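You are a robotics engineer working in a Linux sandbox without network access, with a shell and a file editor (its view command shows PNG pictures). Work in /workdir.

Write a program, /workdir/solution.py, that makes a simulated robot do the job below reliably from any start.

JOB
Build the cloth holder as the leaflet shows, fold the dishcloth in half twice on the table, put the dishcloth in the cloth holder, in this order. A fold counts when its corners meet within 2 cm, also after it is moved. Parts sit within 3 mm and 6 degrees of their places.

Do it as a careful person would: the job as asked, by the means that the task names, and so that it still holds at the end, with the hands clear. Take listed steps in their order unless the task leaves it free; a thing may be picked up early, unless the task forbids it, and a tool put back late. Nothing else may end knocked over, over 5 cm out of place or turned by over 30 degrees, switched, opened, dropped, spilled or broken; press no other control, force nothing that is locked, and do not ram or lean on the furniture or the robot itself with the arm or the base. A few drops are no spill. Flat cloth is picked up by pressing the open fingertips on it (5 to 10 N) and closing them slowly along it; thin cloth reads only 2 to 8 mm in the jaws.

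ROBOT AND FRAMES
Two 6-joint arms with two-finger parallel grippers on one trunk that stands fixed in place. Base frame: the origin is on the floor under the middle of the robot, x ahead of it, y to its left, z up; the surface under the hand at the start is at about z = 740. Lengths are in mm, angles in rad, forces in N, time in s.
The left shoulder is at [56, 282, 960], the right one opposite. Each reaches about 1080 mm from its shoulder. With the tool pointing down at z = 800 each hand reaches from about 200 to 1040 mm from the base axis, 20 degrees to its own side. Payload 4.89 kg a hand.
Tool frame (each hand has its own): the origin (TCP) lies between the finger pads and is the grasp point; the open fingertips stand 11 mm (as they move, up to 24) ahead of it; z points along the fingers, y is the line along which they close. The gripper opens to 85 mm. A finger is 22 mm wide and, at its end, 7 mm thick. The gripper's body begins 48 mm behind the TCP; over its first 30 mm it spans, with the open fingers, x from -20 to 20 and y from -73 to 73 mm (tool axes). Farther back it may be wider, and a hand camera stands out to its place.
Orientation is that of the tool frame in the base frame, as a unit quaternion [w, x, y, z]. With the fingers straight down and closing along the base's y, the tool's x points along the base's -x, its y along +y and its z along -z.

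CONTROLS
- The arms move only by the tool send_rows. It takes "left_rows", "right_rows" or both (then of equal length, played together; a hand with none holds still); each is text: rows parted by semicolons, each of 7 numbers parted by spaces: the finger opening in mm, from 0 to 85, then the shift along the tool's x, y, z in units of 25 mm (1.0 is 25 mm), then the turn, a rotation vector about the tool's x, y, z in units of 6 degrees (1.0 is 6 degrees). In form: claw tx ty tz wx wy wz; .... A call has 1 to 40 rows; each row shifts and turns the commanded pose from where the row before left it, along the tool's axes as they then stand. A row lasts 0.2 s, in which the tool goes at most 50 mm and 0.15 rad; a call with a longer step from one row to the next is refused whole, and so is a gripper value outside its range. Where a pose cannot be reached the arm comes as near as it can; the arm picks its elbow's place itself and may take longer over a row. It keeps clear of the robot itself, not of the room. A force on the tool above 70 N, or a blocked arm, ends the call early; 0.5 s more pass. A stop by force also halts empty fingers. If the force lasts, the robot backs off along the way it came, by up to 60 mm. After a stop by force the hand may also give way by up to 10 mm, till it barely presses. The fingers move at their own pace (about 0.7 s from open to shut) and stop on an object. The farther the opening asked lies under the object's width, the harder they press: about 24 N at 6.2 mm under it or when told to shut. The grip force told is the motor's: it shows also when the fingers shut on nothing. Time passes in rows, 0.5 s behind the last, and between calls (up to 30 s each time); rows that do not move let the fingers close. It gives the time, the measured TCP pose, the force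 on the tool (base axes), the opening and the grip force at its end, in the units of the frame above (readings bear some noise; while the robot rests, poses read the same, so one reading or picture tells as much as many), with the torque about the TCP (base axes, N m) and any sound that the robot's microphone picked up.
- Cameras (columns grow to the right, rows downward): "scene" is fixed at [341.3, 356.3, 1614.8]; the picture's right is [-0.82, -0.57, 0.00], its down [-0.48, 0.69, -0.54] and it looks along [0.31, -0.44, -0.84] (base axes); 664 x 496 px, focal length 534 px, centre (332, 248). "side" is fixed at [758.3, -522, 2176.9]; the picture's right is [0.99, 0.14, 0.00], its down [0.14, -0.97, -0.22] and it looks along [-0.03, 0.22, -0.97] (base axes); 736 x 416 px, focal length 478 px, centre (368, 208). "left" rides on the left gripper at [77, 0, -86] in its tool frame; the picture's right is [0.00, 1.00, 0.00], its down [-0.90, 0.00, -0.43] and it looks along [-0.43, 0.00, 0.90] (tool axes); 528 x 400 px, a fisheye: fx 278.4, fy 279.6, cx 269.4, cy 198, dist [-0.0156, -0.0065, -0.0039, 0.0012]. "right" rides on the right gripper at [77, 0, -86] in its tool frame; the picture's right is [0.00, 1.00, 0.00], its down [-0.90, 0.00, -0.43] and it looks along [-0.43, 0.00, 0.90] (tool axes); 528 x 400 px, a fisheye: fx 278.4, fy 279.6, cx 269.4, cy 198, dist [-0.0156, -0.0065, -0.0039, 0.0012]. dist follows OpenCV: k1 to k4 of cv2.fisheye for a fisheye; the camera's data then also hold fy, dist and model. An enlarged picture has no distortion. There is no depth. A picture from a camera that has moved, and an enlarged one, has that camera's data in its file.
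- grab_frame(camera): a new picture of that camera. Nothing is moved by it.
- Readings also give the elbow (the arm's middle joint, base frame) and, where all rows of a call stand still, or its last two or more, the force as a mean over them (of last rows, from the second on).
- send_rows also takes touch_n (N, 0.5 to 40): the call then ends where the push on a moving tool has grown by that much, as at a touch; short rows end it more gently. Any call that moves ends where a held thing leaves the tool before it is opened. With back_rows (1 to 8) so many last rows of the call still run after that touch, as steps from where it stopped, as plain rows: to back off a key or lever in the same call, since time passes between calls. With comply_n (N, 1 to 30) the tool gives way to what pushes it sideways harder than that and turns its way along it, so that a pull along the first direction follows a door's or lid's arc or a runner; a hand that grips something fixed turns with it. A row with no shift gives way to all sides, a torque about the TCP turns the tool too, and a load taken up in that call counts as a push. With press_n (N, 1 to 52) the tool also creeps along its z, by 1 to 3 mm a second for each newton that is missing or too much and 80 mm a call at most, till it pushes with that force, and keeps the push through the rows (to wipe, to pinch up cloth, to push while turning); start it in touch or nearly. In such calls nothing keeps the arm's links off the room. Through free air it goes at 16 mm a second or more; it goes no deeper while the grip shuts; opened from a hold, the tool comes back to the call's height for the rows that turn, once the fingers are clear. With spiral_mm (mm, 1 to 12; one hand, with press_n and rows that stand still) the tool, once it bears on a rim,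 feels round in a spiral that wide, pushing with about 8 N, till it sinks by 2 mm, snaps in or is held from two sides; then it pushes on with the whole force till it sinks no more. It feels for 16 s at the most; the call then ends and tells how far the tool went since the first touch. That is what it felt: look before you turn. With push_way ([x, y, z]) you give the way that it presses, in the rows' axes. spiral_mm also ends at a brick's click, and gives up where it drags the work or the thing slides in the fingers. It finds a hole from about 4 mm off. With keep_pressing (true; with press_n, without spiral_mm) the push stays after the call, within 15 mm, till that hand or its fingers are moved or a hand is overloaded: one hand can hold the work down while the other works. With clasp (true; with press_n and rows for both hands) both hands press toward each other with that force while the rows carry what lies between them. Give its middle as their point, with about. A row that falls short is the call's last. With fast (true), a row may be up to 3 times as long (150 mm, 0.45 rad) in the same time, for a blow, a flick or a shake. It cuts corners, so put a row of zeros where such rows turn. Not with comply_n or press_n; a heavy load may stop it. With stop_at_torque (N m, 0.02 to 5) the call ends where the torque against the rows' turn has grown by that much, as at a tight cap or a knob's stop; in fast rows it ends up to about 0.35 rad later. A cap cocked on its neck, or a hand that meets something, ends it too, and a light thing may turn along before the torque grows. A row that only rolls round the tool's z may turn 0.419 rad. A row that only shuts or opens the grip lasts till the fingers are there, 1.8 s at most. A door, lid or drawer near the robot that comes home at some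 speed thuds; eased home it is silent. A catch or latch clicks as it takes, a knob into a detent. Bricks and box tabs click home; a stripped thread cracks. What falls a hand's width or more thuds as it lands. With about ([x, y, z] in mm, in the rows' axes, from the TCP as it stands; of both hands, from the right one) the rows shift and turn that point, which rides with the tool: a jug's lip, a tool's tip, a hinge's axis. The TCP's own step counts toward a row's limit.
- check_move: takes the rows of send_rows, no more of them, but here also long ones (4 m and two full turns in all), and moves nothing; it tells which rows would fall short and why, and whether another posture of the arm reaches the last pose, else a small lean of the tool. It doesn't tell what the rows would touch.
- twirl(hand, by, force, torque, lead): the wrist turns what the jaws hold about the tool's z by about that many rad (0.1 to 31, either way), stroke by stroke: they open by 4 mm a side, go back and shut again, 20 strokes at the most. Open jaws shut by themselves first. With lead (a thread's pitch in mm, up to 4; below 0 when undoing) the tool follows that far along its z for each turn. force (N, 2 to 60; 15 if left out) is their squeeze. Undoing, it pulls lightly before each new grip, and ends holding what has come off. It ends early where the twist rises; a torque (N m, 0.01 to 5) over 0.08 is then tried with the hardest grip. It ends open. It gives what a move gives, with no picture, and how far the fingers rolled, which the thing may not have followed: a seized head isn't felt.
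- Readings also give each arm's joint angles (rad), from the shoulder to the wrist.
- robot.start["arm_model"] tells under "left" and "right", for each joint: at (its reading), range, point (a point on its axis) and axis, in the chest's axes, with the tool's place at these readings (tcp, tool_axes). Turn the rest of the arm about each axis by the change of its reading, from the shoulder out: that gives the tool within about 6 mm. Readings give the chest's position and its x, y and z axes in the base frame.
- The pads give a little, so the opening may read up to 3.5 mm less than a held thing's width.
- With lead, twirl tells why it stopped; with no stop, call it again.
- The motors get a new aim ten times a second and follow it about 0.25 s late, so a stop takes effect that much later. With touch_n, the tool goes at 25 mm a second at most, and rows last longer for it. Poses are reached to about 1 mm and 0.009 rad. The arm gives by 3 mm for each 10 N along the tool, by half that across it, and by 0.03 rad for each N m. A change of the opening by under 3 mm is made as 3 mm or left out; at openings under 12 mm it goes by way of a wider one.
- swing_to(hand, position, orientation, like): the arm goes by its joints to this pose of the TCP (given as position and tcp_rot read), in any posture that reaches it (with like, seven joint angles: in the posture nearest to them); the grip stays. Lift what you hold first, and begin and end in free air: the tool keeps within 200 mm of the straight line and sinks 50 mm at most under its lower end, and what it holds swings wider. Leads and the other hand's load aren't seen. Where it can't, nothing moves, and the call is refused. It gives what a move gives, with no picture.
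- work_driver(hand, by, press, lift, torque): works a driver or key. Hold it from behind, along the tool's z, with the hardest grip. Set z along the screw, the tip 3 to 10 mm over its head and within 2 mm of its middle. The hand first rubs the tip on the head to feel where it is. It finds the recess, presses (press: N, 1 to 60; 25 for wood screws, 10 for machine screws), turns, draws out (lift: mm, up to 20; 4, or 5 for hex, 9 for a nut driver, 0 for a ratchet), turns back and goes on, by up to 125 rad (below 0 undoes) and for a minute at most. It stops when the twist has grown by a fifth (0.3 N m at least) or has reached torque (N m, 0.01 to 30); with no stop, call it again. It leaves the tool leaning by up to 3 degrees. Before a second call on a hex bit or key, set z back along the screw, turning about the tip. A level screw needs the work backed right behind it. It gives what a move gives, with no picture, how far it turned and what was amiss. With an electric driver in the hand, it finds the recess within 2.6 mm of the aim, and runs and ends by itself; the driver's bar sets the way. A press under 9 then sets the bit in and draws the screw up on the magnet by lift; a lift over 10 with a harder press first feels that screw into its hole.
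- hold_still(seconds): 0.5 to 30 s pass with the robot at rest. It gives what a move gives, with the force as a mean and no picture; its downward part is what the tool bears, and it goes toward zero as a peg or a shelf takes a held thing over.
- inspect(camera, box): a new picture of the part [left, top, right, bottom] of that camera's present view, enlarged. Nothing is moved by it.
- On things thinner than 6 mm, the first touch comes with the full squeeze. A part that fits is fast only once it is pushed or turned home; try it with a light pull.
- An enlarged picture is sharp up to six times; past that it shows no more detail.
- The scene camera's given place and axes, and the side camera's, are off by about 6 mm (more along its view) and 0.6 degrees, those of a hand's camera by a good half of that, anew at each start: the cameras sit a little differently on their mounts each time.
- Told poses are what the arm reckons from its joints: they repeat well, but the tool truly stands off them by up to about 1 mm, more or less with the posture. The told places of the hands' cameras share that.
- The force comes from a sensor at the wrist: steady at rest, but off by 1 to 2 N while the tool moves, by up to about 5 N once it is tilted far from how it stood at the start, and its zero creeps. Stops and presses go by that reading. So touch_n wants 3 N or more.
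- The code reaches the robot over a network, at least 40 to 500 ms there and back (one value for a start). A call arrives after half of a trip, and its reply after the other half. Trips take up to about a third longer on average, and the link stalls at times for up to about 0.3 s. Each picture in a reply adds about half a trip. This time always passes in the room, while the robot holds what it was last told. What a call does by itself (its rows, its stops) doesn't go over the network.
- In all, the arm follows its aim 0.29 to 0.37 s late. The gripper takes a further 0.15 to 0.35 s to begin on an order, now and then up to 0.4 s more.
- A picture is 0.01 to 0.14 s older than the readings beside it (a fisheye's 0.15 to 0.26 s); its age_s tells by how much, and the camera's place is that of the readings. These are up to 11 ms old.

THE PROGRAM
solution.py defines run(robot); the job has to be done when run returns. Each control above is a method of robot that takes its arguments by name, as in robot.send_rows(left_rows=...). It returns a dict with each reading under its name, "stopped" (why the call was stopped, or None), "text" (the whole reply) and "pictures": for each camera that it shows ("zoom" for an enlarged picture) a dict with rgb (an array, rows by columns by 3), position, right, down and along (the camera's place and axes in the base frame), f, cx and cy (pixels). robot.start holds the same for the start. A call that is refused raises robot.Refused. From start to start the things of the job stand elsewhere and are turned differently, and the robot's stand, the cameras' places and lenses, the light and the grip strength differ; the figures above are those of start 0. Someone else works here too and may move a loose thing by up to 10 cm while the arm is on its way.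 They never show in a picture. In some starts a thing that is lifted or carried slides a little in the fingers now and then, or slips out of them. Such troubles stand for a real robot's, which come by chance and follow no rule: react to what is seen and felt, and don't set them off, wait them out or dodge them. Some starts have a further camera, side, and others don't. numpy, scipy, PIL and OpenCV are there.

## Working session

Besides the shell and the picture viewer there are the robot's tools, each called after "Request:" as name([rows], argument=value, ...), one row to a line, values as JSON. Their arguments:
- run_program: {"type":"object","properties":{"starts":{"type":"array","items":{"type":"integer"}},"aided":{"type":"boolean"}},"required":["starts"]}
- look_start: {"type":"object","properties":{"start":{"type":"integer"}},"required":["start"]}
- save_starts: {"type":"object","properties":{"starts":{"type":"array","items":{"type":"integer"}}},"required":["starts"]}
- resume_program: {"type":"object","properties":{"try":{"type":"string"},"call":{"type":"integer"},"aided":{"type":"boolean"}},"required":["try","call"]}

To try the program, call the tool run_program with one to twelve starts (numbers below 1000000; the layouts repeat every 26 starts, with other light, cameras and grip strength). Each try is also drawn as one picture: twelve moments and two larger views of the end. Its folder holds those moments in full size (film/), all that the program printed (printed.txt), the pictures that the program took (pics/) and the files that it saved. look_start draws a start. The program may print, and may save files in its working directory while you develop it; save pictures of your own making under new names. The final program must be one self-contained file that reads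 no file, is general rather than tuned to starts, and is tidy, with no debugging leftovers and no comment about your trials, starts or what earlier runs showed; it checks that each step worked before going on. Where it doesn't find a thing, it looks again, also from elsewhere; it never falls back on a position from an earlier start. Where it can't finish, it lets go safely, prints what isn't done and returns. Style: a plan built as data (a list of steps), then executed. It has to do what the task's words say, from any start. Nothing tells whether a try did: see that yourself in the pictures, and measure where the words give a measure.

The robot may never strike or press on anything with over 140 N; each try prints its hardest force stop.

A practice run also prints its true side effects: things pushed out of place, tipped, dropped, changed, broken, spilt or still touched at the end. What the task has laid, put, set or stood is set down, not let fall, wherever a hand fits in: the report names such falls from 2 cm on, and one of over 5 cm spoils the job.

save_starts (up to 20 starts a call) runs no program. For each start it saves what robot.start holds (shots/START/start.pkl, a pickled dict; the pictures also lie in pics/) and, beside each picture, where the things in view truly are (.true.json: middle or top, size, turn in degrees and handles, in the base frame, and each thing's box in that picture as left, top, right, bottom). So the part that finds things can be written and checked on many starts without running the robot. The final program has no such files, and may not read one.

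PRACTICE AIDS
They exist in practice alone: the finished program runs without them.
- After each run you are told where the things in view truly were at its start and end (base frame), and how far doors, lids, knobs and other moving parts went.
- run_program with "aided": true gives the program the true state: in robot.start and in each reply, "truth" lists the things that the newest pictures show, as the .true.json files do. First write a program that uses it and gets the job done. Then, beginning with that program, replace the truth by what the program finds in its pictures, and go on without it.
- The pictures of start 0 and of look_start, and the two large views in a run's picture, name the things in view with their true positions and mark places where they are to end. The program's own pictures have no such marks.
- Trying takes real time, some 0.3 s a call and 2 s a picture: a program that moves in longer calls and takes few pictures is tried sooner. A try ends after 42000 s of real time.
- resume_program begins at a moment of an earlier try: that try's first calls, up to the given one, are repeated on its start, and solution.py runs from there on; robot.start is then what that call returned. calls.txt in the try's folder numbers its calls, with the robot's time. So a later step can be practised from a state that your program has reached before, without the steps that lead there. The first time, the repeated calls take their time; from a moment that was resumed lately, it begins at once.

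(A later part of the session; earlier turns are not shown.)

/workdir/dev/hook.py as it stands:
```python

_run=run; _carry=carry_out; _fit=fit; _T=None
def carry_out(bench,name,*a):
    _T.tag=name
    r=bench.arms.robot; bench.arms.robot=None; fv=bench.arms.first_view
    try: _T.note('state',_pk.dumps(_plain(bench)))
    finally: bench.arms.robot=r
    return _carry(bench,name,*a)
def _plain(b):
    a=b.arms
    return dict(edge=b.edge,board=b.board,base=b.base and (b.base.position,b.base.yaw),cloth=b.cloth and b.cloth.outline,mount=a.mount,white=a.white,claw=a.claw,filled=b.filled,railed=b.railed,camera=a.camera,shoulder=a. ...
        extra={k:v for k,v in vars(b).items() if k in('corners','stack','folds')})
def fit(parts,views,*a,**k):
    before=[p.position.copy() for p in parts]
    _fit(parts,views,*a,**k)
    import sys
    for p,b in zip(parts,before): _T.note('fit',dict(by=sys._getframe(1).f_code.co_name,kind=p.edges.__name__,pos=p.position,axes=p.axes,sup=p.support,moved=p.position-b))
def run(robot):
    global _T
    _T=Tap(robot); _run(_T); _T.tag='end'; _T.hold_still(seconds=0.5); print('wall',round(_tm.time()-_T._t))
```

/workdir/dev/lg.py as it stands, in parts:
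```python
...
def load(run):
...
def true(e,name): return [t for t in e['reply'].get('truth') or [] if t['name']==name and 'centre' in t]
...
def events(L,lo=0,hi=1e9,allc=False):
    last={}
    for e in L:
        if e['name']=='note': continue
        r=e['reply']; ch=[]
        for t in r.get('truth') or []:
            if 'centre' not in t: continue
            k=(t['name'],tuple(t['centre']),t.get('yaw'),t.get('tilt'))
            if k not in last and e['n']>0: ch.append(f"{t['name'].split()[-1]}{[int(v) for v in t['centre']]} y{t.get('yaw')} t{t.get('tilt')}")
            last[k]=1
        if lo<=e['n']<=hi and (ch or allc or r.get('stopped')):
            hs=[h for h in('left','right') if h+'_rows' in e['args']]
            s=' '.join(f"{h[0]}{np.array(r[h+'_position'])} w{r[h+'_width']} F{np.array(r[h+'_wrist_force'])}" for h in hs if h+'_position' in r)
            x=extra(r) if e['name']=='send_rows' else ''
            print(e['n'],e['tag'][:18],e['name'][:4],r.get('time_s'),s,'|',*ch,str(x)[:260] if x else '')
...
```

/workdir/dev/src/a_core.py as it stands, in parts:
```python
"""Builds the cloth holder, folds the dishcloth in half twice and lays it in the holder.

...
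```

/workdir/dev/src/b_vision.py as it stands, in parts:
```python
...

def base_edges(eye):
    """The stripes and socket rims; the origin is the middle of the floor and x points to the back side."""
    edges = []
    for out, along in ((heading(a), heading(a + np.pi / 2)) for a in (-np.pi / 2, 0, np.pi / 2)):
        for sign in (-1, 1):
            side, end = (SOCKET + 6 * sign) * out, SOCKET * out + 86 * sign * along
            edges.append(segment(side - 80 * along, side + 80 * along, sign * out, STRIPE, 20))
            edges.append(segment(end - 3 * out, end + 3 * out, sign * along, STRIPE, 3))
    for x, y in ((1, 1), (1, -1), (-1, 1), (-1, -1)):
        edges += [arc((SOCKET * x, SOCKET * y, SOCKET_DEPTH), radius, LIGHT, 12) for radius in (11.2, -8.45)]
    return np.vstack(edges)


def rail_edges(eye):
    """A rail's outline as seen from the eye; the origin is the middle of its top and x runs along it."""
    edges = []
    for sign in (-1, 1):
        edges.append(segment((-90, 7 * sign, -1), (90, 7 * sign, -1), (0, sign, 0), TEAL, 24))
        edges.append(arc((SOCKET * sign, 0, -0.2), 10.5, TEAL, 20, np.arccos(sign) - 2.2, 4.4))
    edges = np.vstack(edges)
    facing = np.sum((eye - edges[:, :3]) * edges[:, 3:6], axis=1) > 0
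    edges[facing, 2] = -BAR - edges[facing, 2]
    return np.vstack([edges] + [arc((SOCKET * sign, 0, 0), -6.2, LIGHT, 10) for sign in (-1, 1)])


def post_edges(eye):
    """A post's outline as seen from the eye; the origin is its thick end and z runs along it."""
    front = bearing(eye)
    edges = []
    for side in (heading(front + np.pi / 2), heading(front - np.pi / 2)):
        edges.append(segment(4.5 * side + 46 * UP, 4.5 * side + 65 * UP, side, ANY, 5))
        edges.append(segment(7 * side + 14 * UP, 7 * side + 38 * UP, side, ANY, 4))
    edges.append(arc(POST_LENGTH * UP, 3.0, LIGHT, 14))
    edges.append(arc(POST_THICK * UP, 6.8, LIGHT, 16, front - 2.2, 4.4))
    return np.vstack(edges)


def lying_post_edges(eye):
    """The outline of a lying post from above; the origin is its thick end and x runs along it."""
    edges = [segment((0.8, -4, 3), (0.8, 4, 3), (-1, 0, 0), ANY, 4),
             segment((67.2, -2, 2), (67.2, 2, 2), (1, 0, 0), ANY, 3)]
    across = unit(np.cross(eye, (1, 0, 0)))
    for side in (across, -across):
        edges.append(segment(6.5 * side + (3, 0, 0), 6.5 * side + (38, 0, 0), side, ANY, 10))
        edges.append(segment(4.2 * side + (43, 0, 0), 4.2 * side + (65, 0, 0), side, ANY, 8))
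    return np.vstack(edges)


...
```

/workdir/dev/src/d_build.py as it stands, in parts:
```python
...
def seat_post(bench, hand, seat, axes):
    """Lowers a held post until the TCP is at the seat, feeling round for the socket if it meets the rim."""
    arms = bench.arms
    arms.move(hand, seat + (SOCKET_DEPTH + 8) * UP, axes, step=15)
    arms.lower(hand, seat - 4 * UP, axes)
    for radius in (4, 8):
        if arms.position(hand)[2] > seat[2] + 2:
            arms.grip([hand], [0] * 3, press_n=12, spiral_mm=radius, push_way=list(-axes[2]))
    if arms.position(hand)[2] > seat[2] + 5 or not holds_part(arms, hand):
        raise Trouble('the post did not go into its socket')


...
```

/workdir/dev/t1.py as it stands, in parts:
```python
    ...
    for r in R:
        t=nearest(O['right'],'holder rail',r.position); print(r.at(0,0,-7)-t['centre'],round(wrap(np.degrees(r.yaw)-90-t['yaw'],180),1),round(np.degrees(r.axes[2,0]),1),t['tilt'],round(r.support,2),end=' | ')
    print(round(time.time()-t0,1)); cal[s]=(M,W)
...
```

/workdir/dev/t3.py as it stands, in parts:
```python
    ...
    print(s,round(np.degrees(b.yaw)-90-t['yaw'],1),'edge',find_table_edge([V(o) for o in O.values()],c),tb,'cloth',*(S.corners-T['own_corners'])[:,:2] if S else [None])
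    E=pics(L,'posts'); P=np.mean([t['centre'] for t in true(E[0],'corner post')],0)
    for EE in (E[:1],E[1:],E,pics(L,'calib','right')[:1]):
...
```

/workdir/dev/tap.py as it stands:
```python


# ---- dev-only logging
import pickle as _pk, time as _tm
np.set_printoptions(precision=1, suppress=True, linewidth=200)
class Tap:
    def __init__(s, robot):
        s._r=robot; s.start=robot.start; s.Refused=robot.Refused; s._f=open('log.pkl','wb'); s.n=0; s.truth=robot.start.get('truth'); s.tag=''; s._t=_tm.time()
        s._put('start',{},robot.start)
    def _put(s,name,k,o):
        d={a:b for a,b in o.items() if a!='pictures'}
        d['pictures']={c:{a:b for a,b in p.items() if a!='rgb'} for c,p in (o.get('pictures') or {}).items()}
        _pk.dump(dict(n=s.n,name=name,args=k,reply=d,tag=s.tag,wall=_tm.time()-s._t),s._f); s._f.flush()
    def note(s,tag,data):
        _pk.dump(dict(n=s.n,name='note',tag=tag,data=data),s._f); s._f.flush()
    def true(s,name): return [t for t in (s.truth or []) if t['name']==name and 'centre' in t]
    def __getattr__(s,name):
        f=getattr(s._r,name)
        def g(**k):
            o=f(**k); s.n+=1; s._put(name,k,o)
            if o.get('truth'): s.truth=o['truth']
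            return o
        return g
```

```bash
cd /workdir && wc -l dev/src/*; cat > dev/sm.py <<'E'
from lg import *
for run in sys.argv[1:]:
    L=load(run); print('==',run); C=[e for e in L if e['name']!='note']
    tags=list(dict.fromkeys(e['tag'] for e in C))
    print(' '.join(f"{t.split()[-2][:2] if ' ' in t else ''}{t.split()[-1][:4] if t else ''}:{[e['n'] for e in C if e['tag']==t][0]}@{[e['wall'] for e in C if e['tag']==t][0]:.0f}" for t in tags))
    print('holder',[ (e['n'],[int(v) for v in t['centre'][:2]],int(t['yaw'])+90) for e,p in zip(C[1:],C) for t in true(e,'cloth holder') for q in true(p,'cloth holder') if np.abs(np.subtract(t['centre'],q['centre'])).max()>1.5])
    print('spirals',[(e['n'],e['args']['spiral_mm']) for e in C if 'spiral_mm' in e['args']],'maxF',max((round(np.linalg.norm(e['reply'][h+'_wrist_force'])),e['n']) for e in C if 'left_width' in e['reply'] for h in('left','right')))
    S={}
    for e in L:
        if e['name']!='note': last=e
        elif e['tag']=='fit':
            d=e['data']; nm,off={'base_edges':('cloth holder',(0,0,0)),'rail_edges':('holder rail',(0,0,-7)),'post_edges':('corner post',(0,0,34)),'lying_post_edges':('corner post',(34,0,0))}[d['kind']]
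            P=d['pos']+d['axes']@off; T=true(last,nm); err=min((P-t['centre'] for t in T),key=np.linalg.norm) if T else np.full(3,np.nan)
            S.setdefault(d['by'],[]).append([d['sup'],*err])
    for k,v in S.items():
        v=np.array(v); print(f"  {k:22s} n{len(v)} sup {v[:,0].min():.2f} {np.median(v[:,0]):.2f}", 'err med',np.nanmedian(v[:,1:],0),'max',np.nanmax(abs(v[:,1:]),0)) if not np.isnan(v[:,1]).all() else print(f"  {k:22s} n{len(v)} sup {v[:,0].min():.2f} {np.median(v[:,0]):.2f}")
E
cd dev; python3 sm.py 018_start26 018_start45
```

```text
  265 dev/src/a_core.py
  390 dev/src/b_vision.py
  176 dev/src/c_bench.py
  256 dev/src/d_build.py
   55 dev/src/z_plan.py
 1142 total
== 018_start26
:0@0 ththin:1@2 thdish:7@9 lecame:37@175 ricame:45@187 lepost:52@199 lepost:81@248 ripost:116@334 ripost:143@381 lerail:158@412 rirail:187@480 barail:214@546 end:242@614
holder [(15, [726, 169], 9), (22, [699, 178], 4), (32, [699, 192], 0), (94, [690, 184], -1)]
spirals [(93, 4), (94, 8)] maxF (12, 94)
  find_base              n13 sup 0.24 0.59 err med [-0.1  0.9  0. ] max [2.7 2.6 0. ]
  calibrate              n2 sup 0.84 0.84 err med [-0.4  0.9  0. ] max [0.4 1.  0. ]
  find_standing_posts    n20 sup 0.31 0.76 err med [-0.1  0.2  0.4] max [ 12.1 113.8  20. ]
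  check_post             n11 sup 0.67 0.88 err med [-0.1  0.4  0. ] max [2.2 1.4 4. ]
  sight_socket           n8 sup 0.13 0.86 err med [-0.5  1.   0. ] max [6.9 9.4 0. ]
  loose_rails            n12 sup 0.51 0.79 err med [-0.6  0.4 -2. ] max [84.   9.1 19.4]
  pick_rail              n6 sup 0.78 0.84 err med [-0.7  0.7 -0.4] max [0.8 1.1 2.3]
  sight_held_rail        n3 sup 0.91 1.00 err med [ 0.3  0.4 -5.6] max [0.4 0.9 6.1]
  fit_rail               n3 sup 0.71 0.76 err med [-0.7  1.  -1.2] max [1.3 1.9 1.4]
== 018_start45
:0@0 ththin:1@2 thdish:7@9 lecame:29@157 ricame:37@169 lepost:44@181 lepost:74@230 ripost:103@283 ripost:132@334 lerail:147@363 rirail:177@436 barail:204@500 end:231@564
holder [(15, [773, 265], 13), (25, [750, 235], 2)]
spirals [] maxF (4, 157)
  find_base              n11 sup 0.50 0.67 err med [0.7 0.3 0. ] max [3.4 1.9 0. ]
  calibrate              n2 sup 0.86 0.86 err med [0.3 0.  0. ] max [0.4 0.2 0. ]
  find_standing_posts    n19 sup 0.25 0.73 err med [ 0.5 -0.1 -0.6] max [ 25.4 114.3  15.1]
  check_post             n11 sup 0.73 0.90 err med [ 0.3 -0.1  0. ] max [0.9 1.1 0. ]
  sight_socket           n7 sup 0.77 0.87 err med [-0.6  0.   0. ] max [1.3 0.8 0. ]
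  loose_rails            n11 sup 0.49 0.80 err med [ 0.6 -0.3 -2.1] max [93.4 10.7 15.7]
  pick_rail              n6 sup 0.82 0.92 err med [ 0.4  0.2 -0.5] max [1.  0.9 2.1]
  sight_held_rail        n3 sup 0.93 1.00 err med [ 0.2  1.1 -5. ] max [1.  1.5 5.1]
  fit_rail               n3 sup 0.55 0.64 err med [-0.7  0.2 -0.6] max [1.5 2.2 2.7]
```

View /workdir/runs/018_start45/film.png

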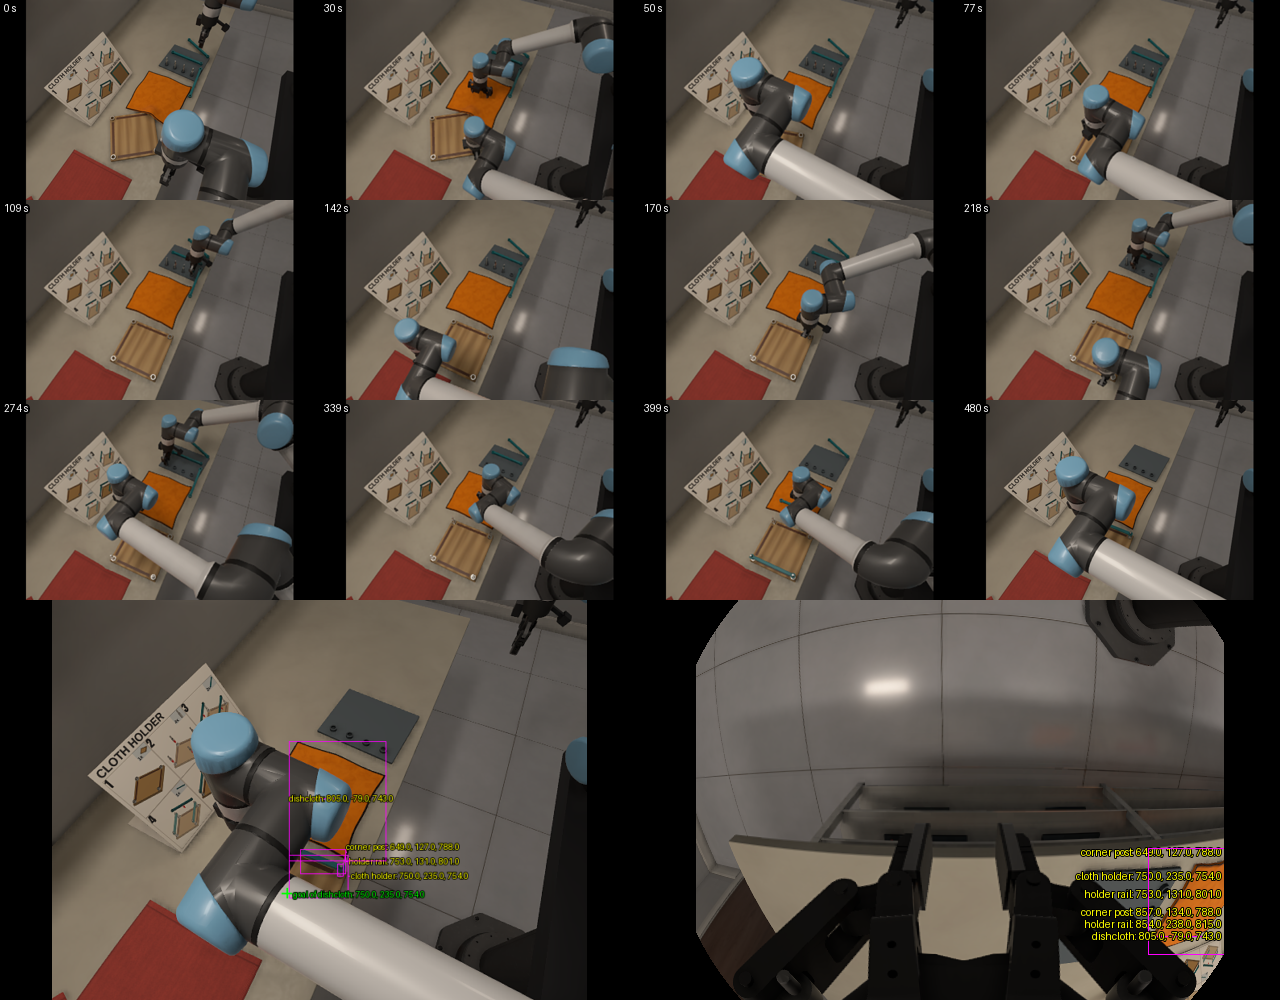

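```bash
cd /workdir; ls . dev dev/src; cat dev/mk.sh; cat dev/src/a_core.py
```

```text
.:
dev
pics
runs
shots
solution.py
start0
view

dev:
cal.pkl
colstat.py
e1.py
e10.py
e11.py
e12.py
e2.py
e3.py
e4.py
e5.py
e6.py
e7.py
e8.py
e9.py
geo.py
hook.py
lg.py
mk.sh
sheet.py
show.py
sm.py
src
t1.py
t2.py
t3.py
t4.py
tap.py
tile.py
truths.py
v.py
xlib.py

dev/src:
a_core.py
b_vision.py
c_bench.py
d_build.py
z_plan.py
#!/bin/sh
cd /workdir
if [ "$1" = final ]; then cat dev/src/*.py > solution.py; else cat dev/src/*.py dev/tap.py dev/hook.py "$@" > solution.py; fi
python3 -m pyflakes solution.py 2>/dev/null; python3 -c "compile(open('solution.py').read(),'s','exec')"; wc -l solution.py
"""Builds the cloth holder, folds the dishcloth in half twice and lays it in the holder.

Everything is found with the two hand cameras. Lengths are in mm and angles in rad, in the base frame.
"""
import cv2
import numpy as np
from scipy.optimize import least_squares
from scipy.spatial.transform import Rotation

HANDS = ('left', 'right')
UP = np.array([0.0, 0.0, 1.0])
TABLE = 740.0
TRAVEL = TABLE + 150        # TCP height at which an empty hand clears the parts
WRIST_TO_TCP = 242.0
WRIST_REACH = 892.0         # safe distance of the wrist from the arm's first joint
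FINGER_LINE = 0.06          # slope of the camera ray below which the fingers hide the view
SIGHT = 0.12                # angle from the tool's z to the middle of the free view


class Trouble(Exception):
    """A step went wrong; another attempt may mend it."""


# ---------------------------------------------------------------- geometry

def turn(rotvec):
    return Rotation.from_rotvec(rotvec).as_matrix()


def heading(angle):
    return np.array([np.cos(angle), np.sin(angle), 0.0])


def bearing(vector):
    return np.arctan2(vector[1], vector[0])


def unit(vector):
    return vector / np.linalg.norm(vector, axis=-1, keepdims=True)


def at_height(point, z):
    return np.array([point[0], point[1], z])


def flat_distance(a, b):
    return np.hypot(a[0] - b[0], a[1] - b[1])


def wrap(angle, period=2 * np.pi):
    return (angle + period / 2) % period - period / 2


def pointing_down(yaw=0.0, lean=0.0, toward=0.0):
    """Tool axes with the fingers down, turned by yaw, their tips then leant toward a bearing."""
    return turn(lean * heading(toward - np.pi / 2)) @ turn(yaw * UP) @ np.diag([-1.0, 1.0, -1.0])


def tip_ahead(opening):
    """How far the fingertips stand ahead of the TCP."""
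    return np.interp(opening, [0, 14, 36, 50, 70, 85], [24, 23.6, 21, 18.5, 15, 11])


# ---------------------------------------------------------------- pictures

class View:
    """A picture with its camera; mount is the shift and turn by which the camera sits off its told pose."""

    def __init__(self, picture, mount, white=128):
        self.lens = picture
        self.rgb = np.float32(np.asarray(picture['rgb']) / white * 128)
        self.told = np.array(picture['position'], float)
        self.axes = np.column_stack([picture['right'], picture['down'], picture['along']])
        self.mount = mount

    @property
    def eye(self):
        return self.told + self.axes @ self.mount[:3]

    def local(self, points, mount=None):
        mount = self.mount if mount is None else mount
        return ((points - self.told) @ self.axes - mount[:3]) @ turn(mount[3:])

    def pixels(self, local):
        x, y, z = np.moveaxis(local, -1, 0)
        lens = self.lens
        if lens.get('model') == 'fisheye':
            radius = np.hypot(x, y) + 1e-9
            angle = np.minimum(np.arctan2(radius, z), 1.5)
            scale = angle * np.polyval([*lens['dist'][::-1], 1], angle ** 2) / radius
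        else:
            scale = 1 / np.maximum(z, 1e-3)
        return lens['cx'] + lens['f'] * x * scale, lens['cy'] + lens.get('fy', lens['f']) * y * scale

    def sample(self, points, past_fingers=False):
        """The colours at a grid of points in the room, and which of these points are in free view."""
        local = self.local(points)
        u, v = self.pixels(local)
        height, width = self.rgb.shape[:2]
        seen = (u > 1) & (u < width - 2) & (v > 1) & (v < height - 2)
        seen &= local[..., 2] > 0.55 * np.linalg.norm(local, axis=-1)
        if not past_fingers:
            seen &= local[..., 1] < FINGER_LINE * local[..., 2]
        return cv2.remap(self.rgb, np.float32(u - 0.5), np.float32(v - 0.5), cv2.INTER_LINEAR), seen


# ---------------------------------------------------------------- the robot

class Arms:
    """Moves the hands through poses of the base frame and takes pictures with their cameras."""

    def __init__(self, robot):
        self.robot = robot
        self.reading = robot.start
        self.claw = {hand: 85.0 for hand in HANDS}
        self.pinning = None
        self.mount = {hand: np.zeros(6) for hand in HANDS}
        self.white = {hand: 128 for hand in HANDS}
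        self.first_view, self.camera, self.shoulder = {}, {}, {}
        for hand in HANDS:
            view = self.first_view[hand] = View(robot.start['pictures'][hand], self.mount[hand])
            position, axes = self.pose(hand)
            self.camera[hand] = axes.T @ (view.told - position), axes.T @ view.axes
            self.shoulder[hand] = np.add(robot.start['chest position'], robot.start['arm_model'][hand]['point'][0])

    def pose(self, hand):
        w, x, y, z = self.reading[hand + '_tcp_rot']
        return np.array(self.reading[hand + '_position'], float), Rotation.from_quat([x, y, z, w]).as_matrix()

    def position(self, hand):
        return self.pose(hand)[0]

    def width(self, hand):
        return self.reading[hand + '_width']

    def force(self, hand):
        return np.array(self.reading[hand + '_wrist_force'])

    def slack(self, hand, position, axes):
        """How much reach the arm has to spare at a pose."""
        return WRIST_REACH - np.linalg.norm(position - WRIST_TO_TCP * axes[:, 2] - self.shoulder[hand])

    def rows(self, hand, track):
        position, axes = self.pose(hand)
        rows = []
        for next_position, next_axes, claw in track:
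            shift = axes.T @ (next_position - position) / 25
            twist = Rotation.from_matrix(axes.T @ next_axes).as_rotvec() / np.radians(6)
            rows.append(' '.join('%.5f' % value for value in (claw, *shift, *twist)))
            position, axes = next_position, next_axes
        return ';'.join(rows)

    def play(self, tracks, **options):
        """Plays (position, axes, opening) rows for one hand or both; tells whether they ran unstopped."""
        for first in range(0, max(map(len, tracks.values())), 40):
            parts = {hand: track[first:first + 40] for hand, track in tracks.items()}
            rows = {hand + '_rows': self.rows(hand, part) for hand, part in parts.items()}
            self.reading = self.robot.send_rows(**rows, **options)
            self.claw.update({hand: part[-1][2] for hand, part in parts.items()})
            if self.reading['stopped']:
                return False
        return True

    def tracks(self, ways, step, claw=None):
        """Rows that lead each hand straight from one (position, axes) of its way to the next."""
        here = {hand: self.pose(hand) for hand in ways}
        tracks = {hand: [] for hand in ways}
        for goals in zip(*ways.values()):
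            legs = {hand: (goal[0] - here[hand][0], Rotation.from_matrix(here[hand][1].T @ goal[1]).as_rotvec())
                    for hand, goal in zip(ways, goals)}
            count = 1 + int(max(max(np.linalg.norm(shift) / step, np.linalg.norm(twist) / 0.14)
                                for shift, twist in legs.values()))
            for hand, (shift, twist) in legs.items():
                opening = self.claw[hand] if claw is None else claw
                tracks[hand] += [(here[hand][0] + t * shift, here[hand][1] @ turn(t * twist), opening)
                                 for t in np.arange(1, count + 1) / count]
            here = dict(zip(ways, goals))
        return tracks

    def follow(self, ways, step=45, claw=None):
        """Leads the hands along their ways through free air and makes sure that they arrive."""
        for _ in range(2):
            if not self.play(self.tracks(ways, step, claw)):
                raise Trouble('a move was %s' % self.reading['stopped'])
            miss = max(np.linalg.norm(self.position(hand) - way[-1][0]) for hand, way in ways.items())
            if miss < 4:
                return
            if miss > 20:
                break
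            ways = {hand: way[-1:] for hand, way in ways.items()}
        raise Trouble('a hand did not reach its place')

    def move(self, hand, position, axes=None, **options):
        self.follow({hand: [(position, self.pose(hand)[1] if axes is None else axes)]}, **options)

    def way_over(self, hand, position, axes, height=TRAVEL):
        """A way that rises to a height, crosses and sinks; the wrist turns by way of its rest position."""
        here, here_axes = self.pose(hand)
        start = at_height(here, max(here[2], height))
        end = at_height(position, max(position[2], height))
        yaws = [wrap(bearing(a[:, 1] + np.cross(a[:, 0], UP)) - np.pi / 2) for a in (here_axes, axes)]
        if abs(yaws[1] - yaws[0]) > 2.5:
            halfway = pointing_down(np.mean(yaws))
        else:
            halfway = here_axes @ turn(Rotation.from_matrix(here_axes.T @ axes).as_rotvec() / 2)
        return [(start, here_axes), ((start + end) / 2, halfway), (end, axes), (position, axes)]

    def park(self, *hands):
        """Takes hands out to their own sides, clear of the work and of the other arm."""
        places = {hand: self.shoulder[hand] * (1, 1.65, 1) + (370, 0, 0) for hand in hands}
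        ways = {hand: self.way_over(hand, place, pointing_down()) for hand, place in places.items()
                if flat_distance(self.position(hand), place) > 30}
        if ways:
            self.follow(ways)

    def travel(self, hand, position, axes, height=TRAVEL, **options):
        """Takes one hand over the table to a pose, after the other has made room if it is in the way."""
        other = HANDS[hand == 'left']
        outward = np.sign(self.shoulder[other][1])
        if (self.position(other)[1] - position[1]) * outward < 330 and other != self.pinning:
            self.park(other)
        self.follow({hand: self.way_over(hand, position, axes, height)}, **options)

    def lower(self, hand, goal, axes=None, force=5, step=3):
        """Feels its way down to a position; tells whether it came to bear on something."""
        way = {hand: [(goal, self.pose(hand)[1] if axes is None else axes)]}
        unloaded = self.force(hand)
        for _ in range(3):
            arrived = self.play(self.tracks(way, step), touch_n=force)
            bearing_on = np.linalg.norm(self.force(hand) - unloaded) > (3 if arrived else 1.5)
            if arrived or bearing_on:
                return bearing_on
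        return True

    def grip(self, hands, openings, **options):
        return self.play({hand: [(*self.pose(hand), opening) for opening in openings] for hand in hands}, **options)

    def snap(self, hand, target=None, radius=None):
        """The whole picture of a hand's camera, or an enlarged one of a target."""
        if target is None:
            return View(self.robot.grab_frame(camera=hand)['pictures'][hand], self.mount[hand], self.white[hand])
        position, axes = self.pose(hand)
        place, camera_axes = self.camera[hand]
        whole = self.first_view[hand]
        local = ((target - position) @ axes - place) @ camera_axes
        size = np.array(whole.rgb.shape[1::-1])
        middle = np.clip(whole.pixels(local), 20, size - 20)
        half = whole.lens['f'] * np.arctan(radius / np.linalg.norm(local))
        box = [int(value) for value in (*np.maximum(middle - half, 0), *np.minimum(middle + half, size))]
        return View(self.robot.inspect(camera=hand, box=box)['pictures']['zoom'], self.mount[hand], self.white[hand])

    def viewpoint(self, hand, target, distance, yaw=0.0, slant=0.0):
        """A pose that puts the target in the middle of the free view, as steep as the arm's reach allows."""
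        sight = np.array([-np.sin(SIGHT), 0, np.cos(SIGHT)])
        outward = bearing(target - self.shoulder[hand])
        for lean in np.arange(0, 0.9, 0.05):
            axes = turn(lean * heading(outward - np.pi / 2)) @ pointing_down(yaw, slant, yaw)
            position = target - axes @ (self.camera[hand][0] + distance * sight)
            if self.slack(hand, position, axes) > 10:
                break
        return position, axes

    def look(self, hand, target, radius, distance, yaw=0.0, slant=0.0):
        self.travel(hand, *self.viewpoint(hand, target, distance, yaw, slant))
        return self.snap(hand, target, radius) if radius else self.snap(hand)
```

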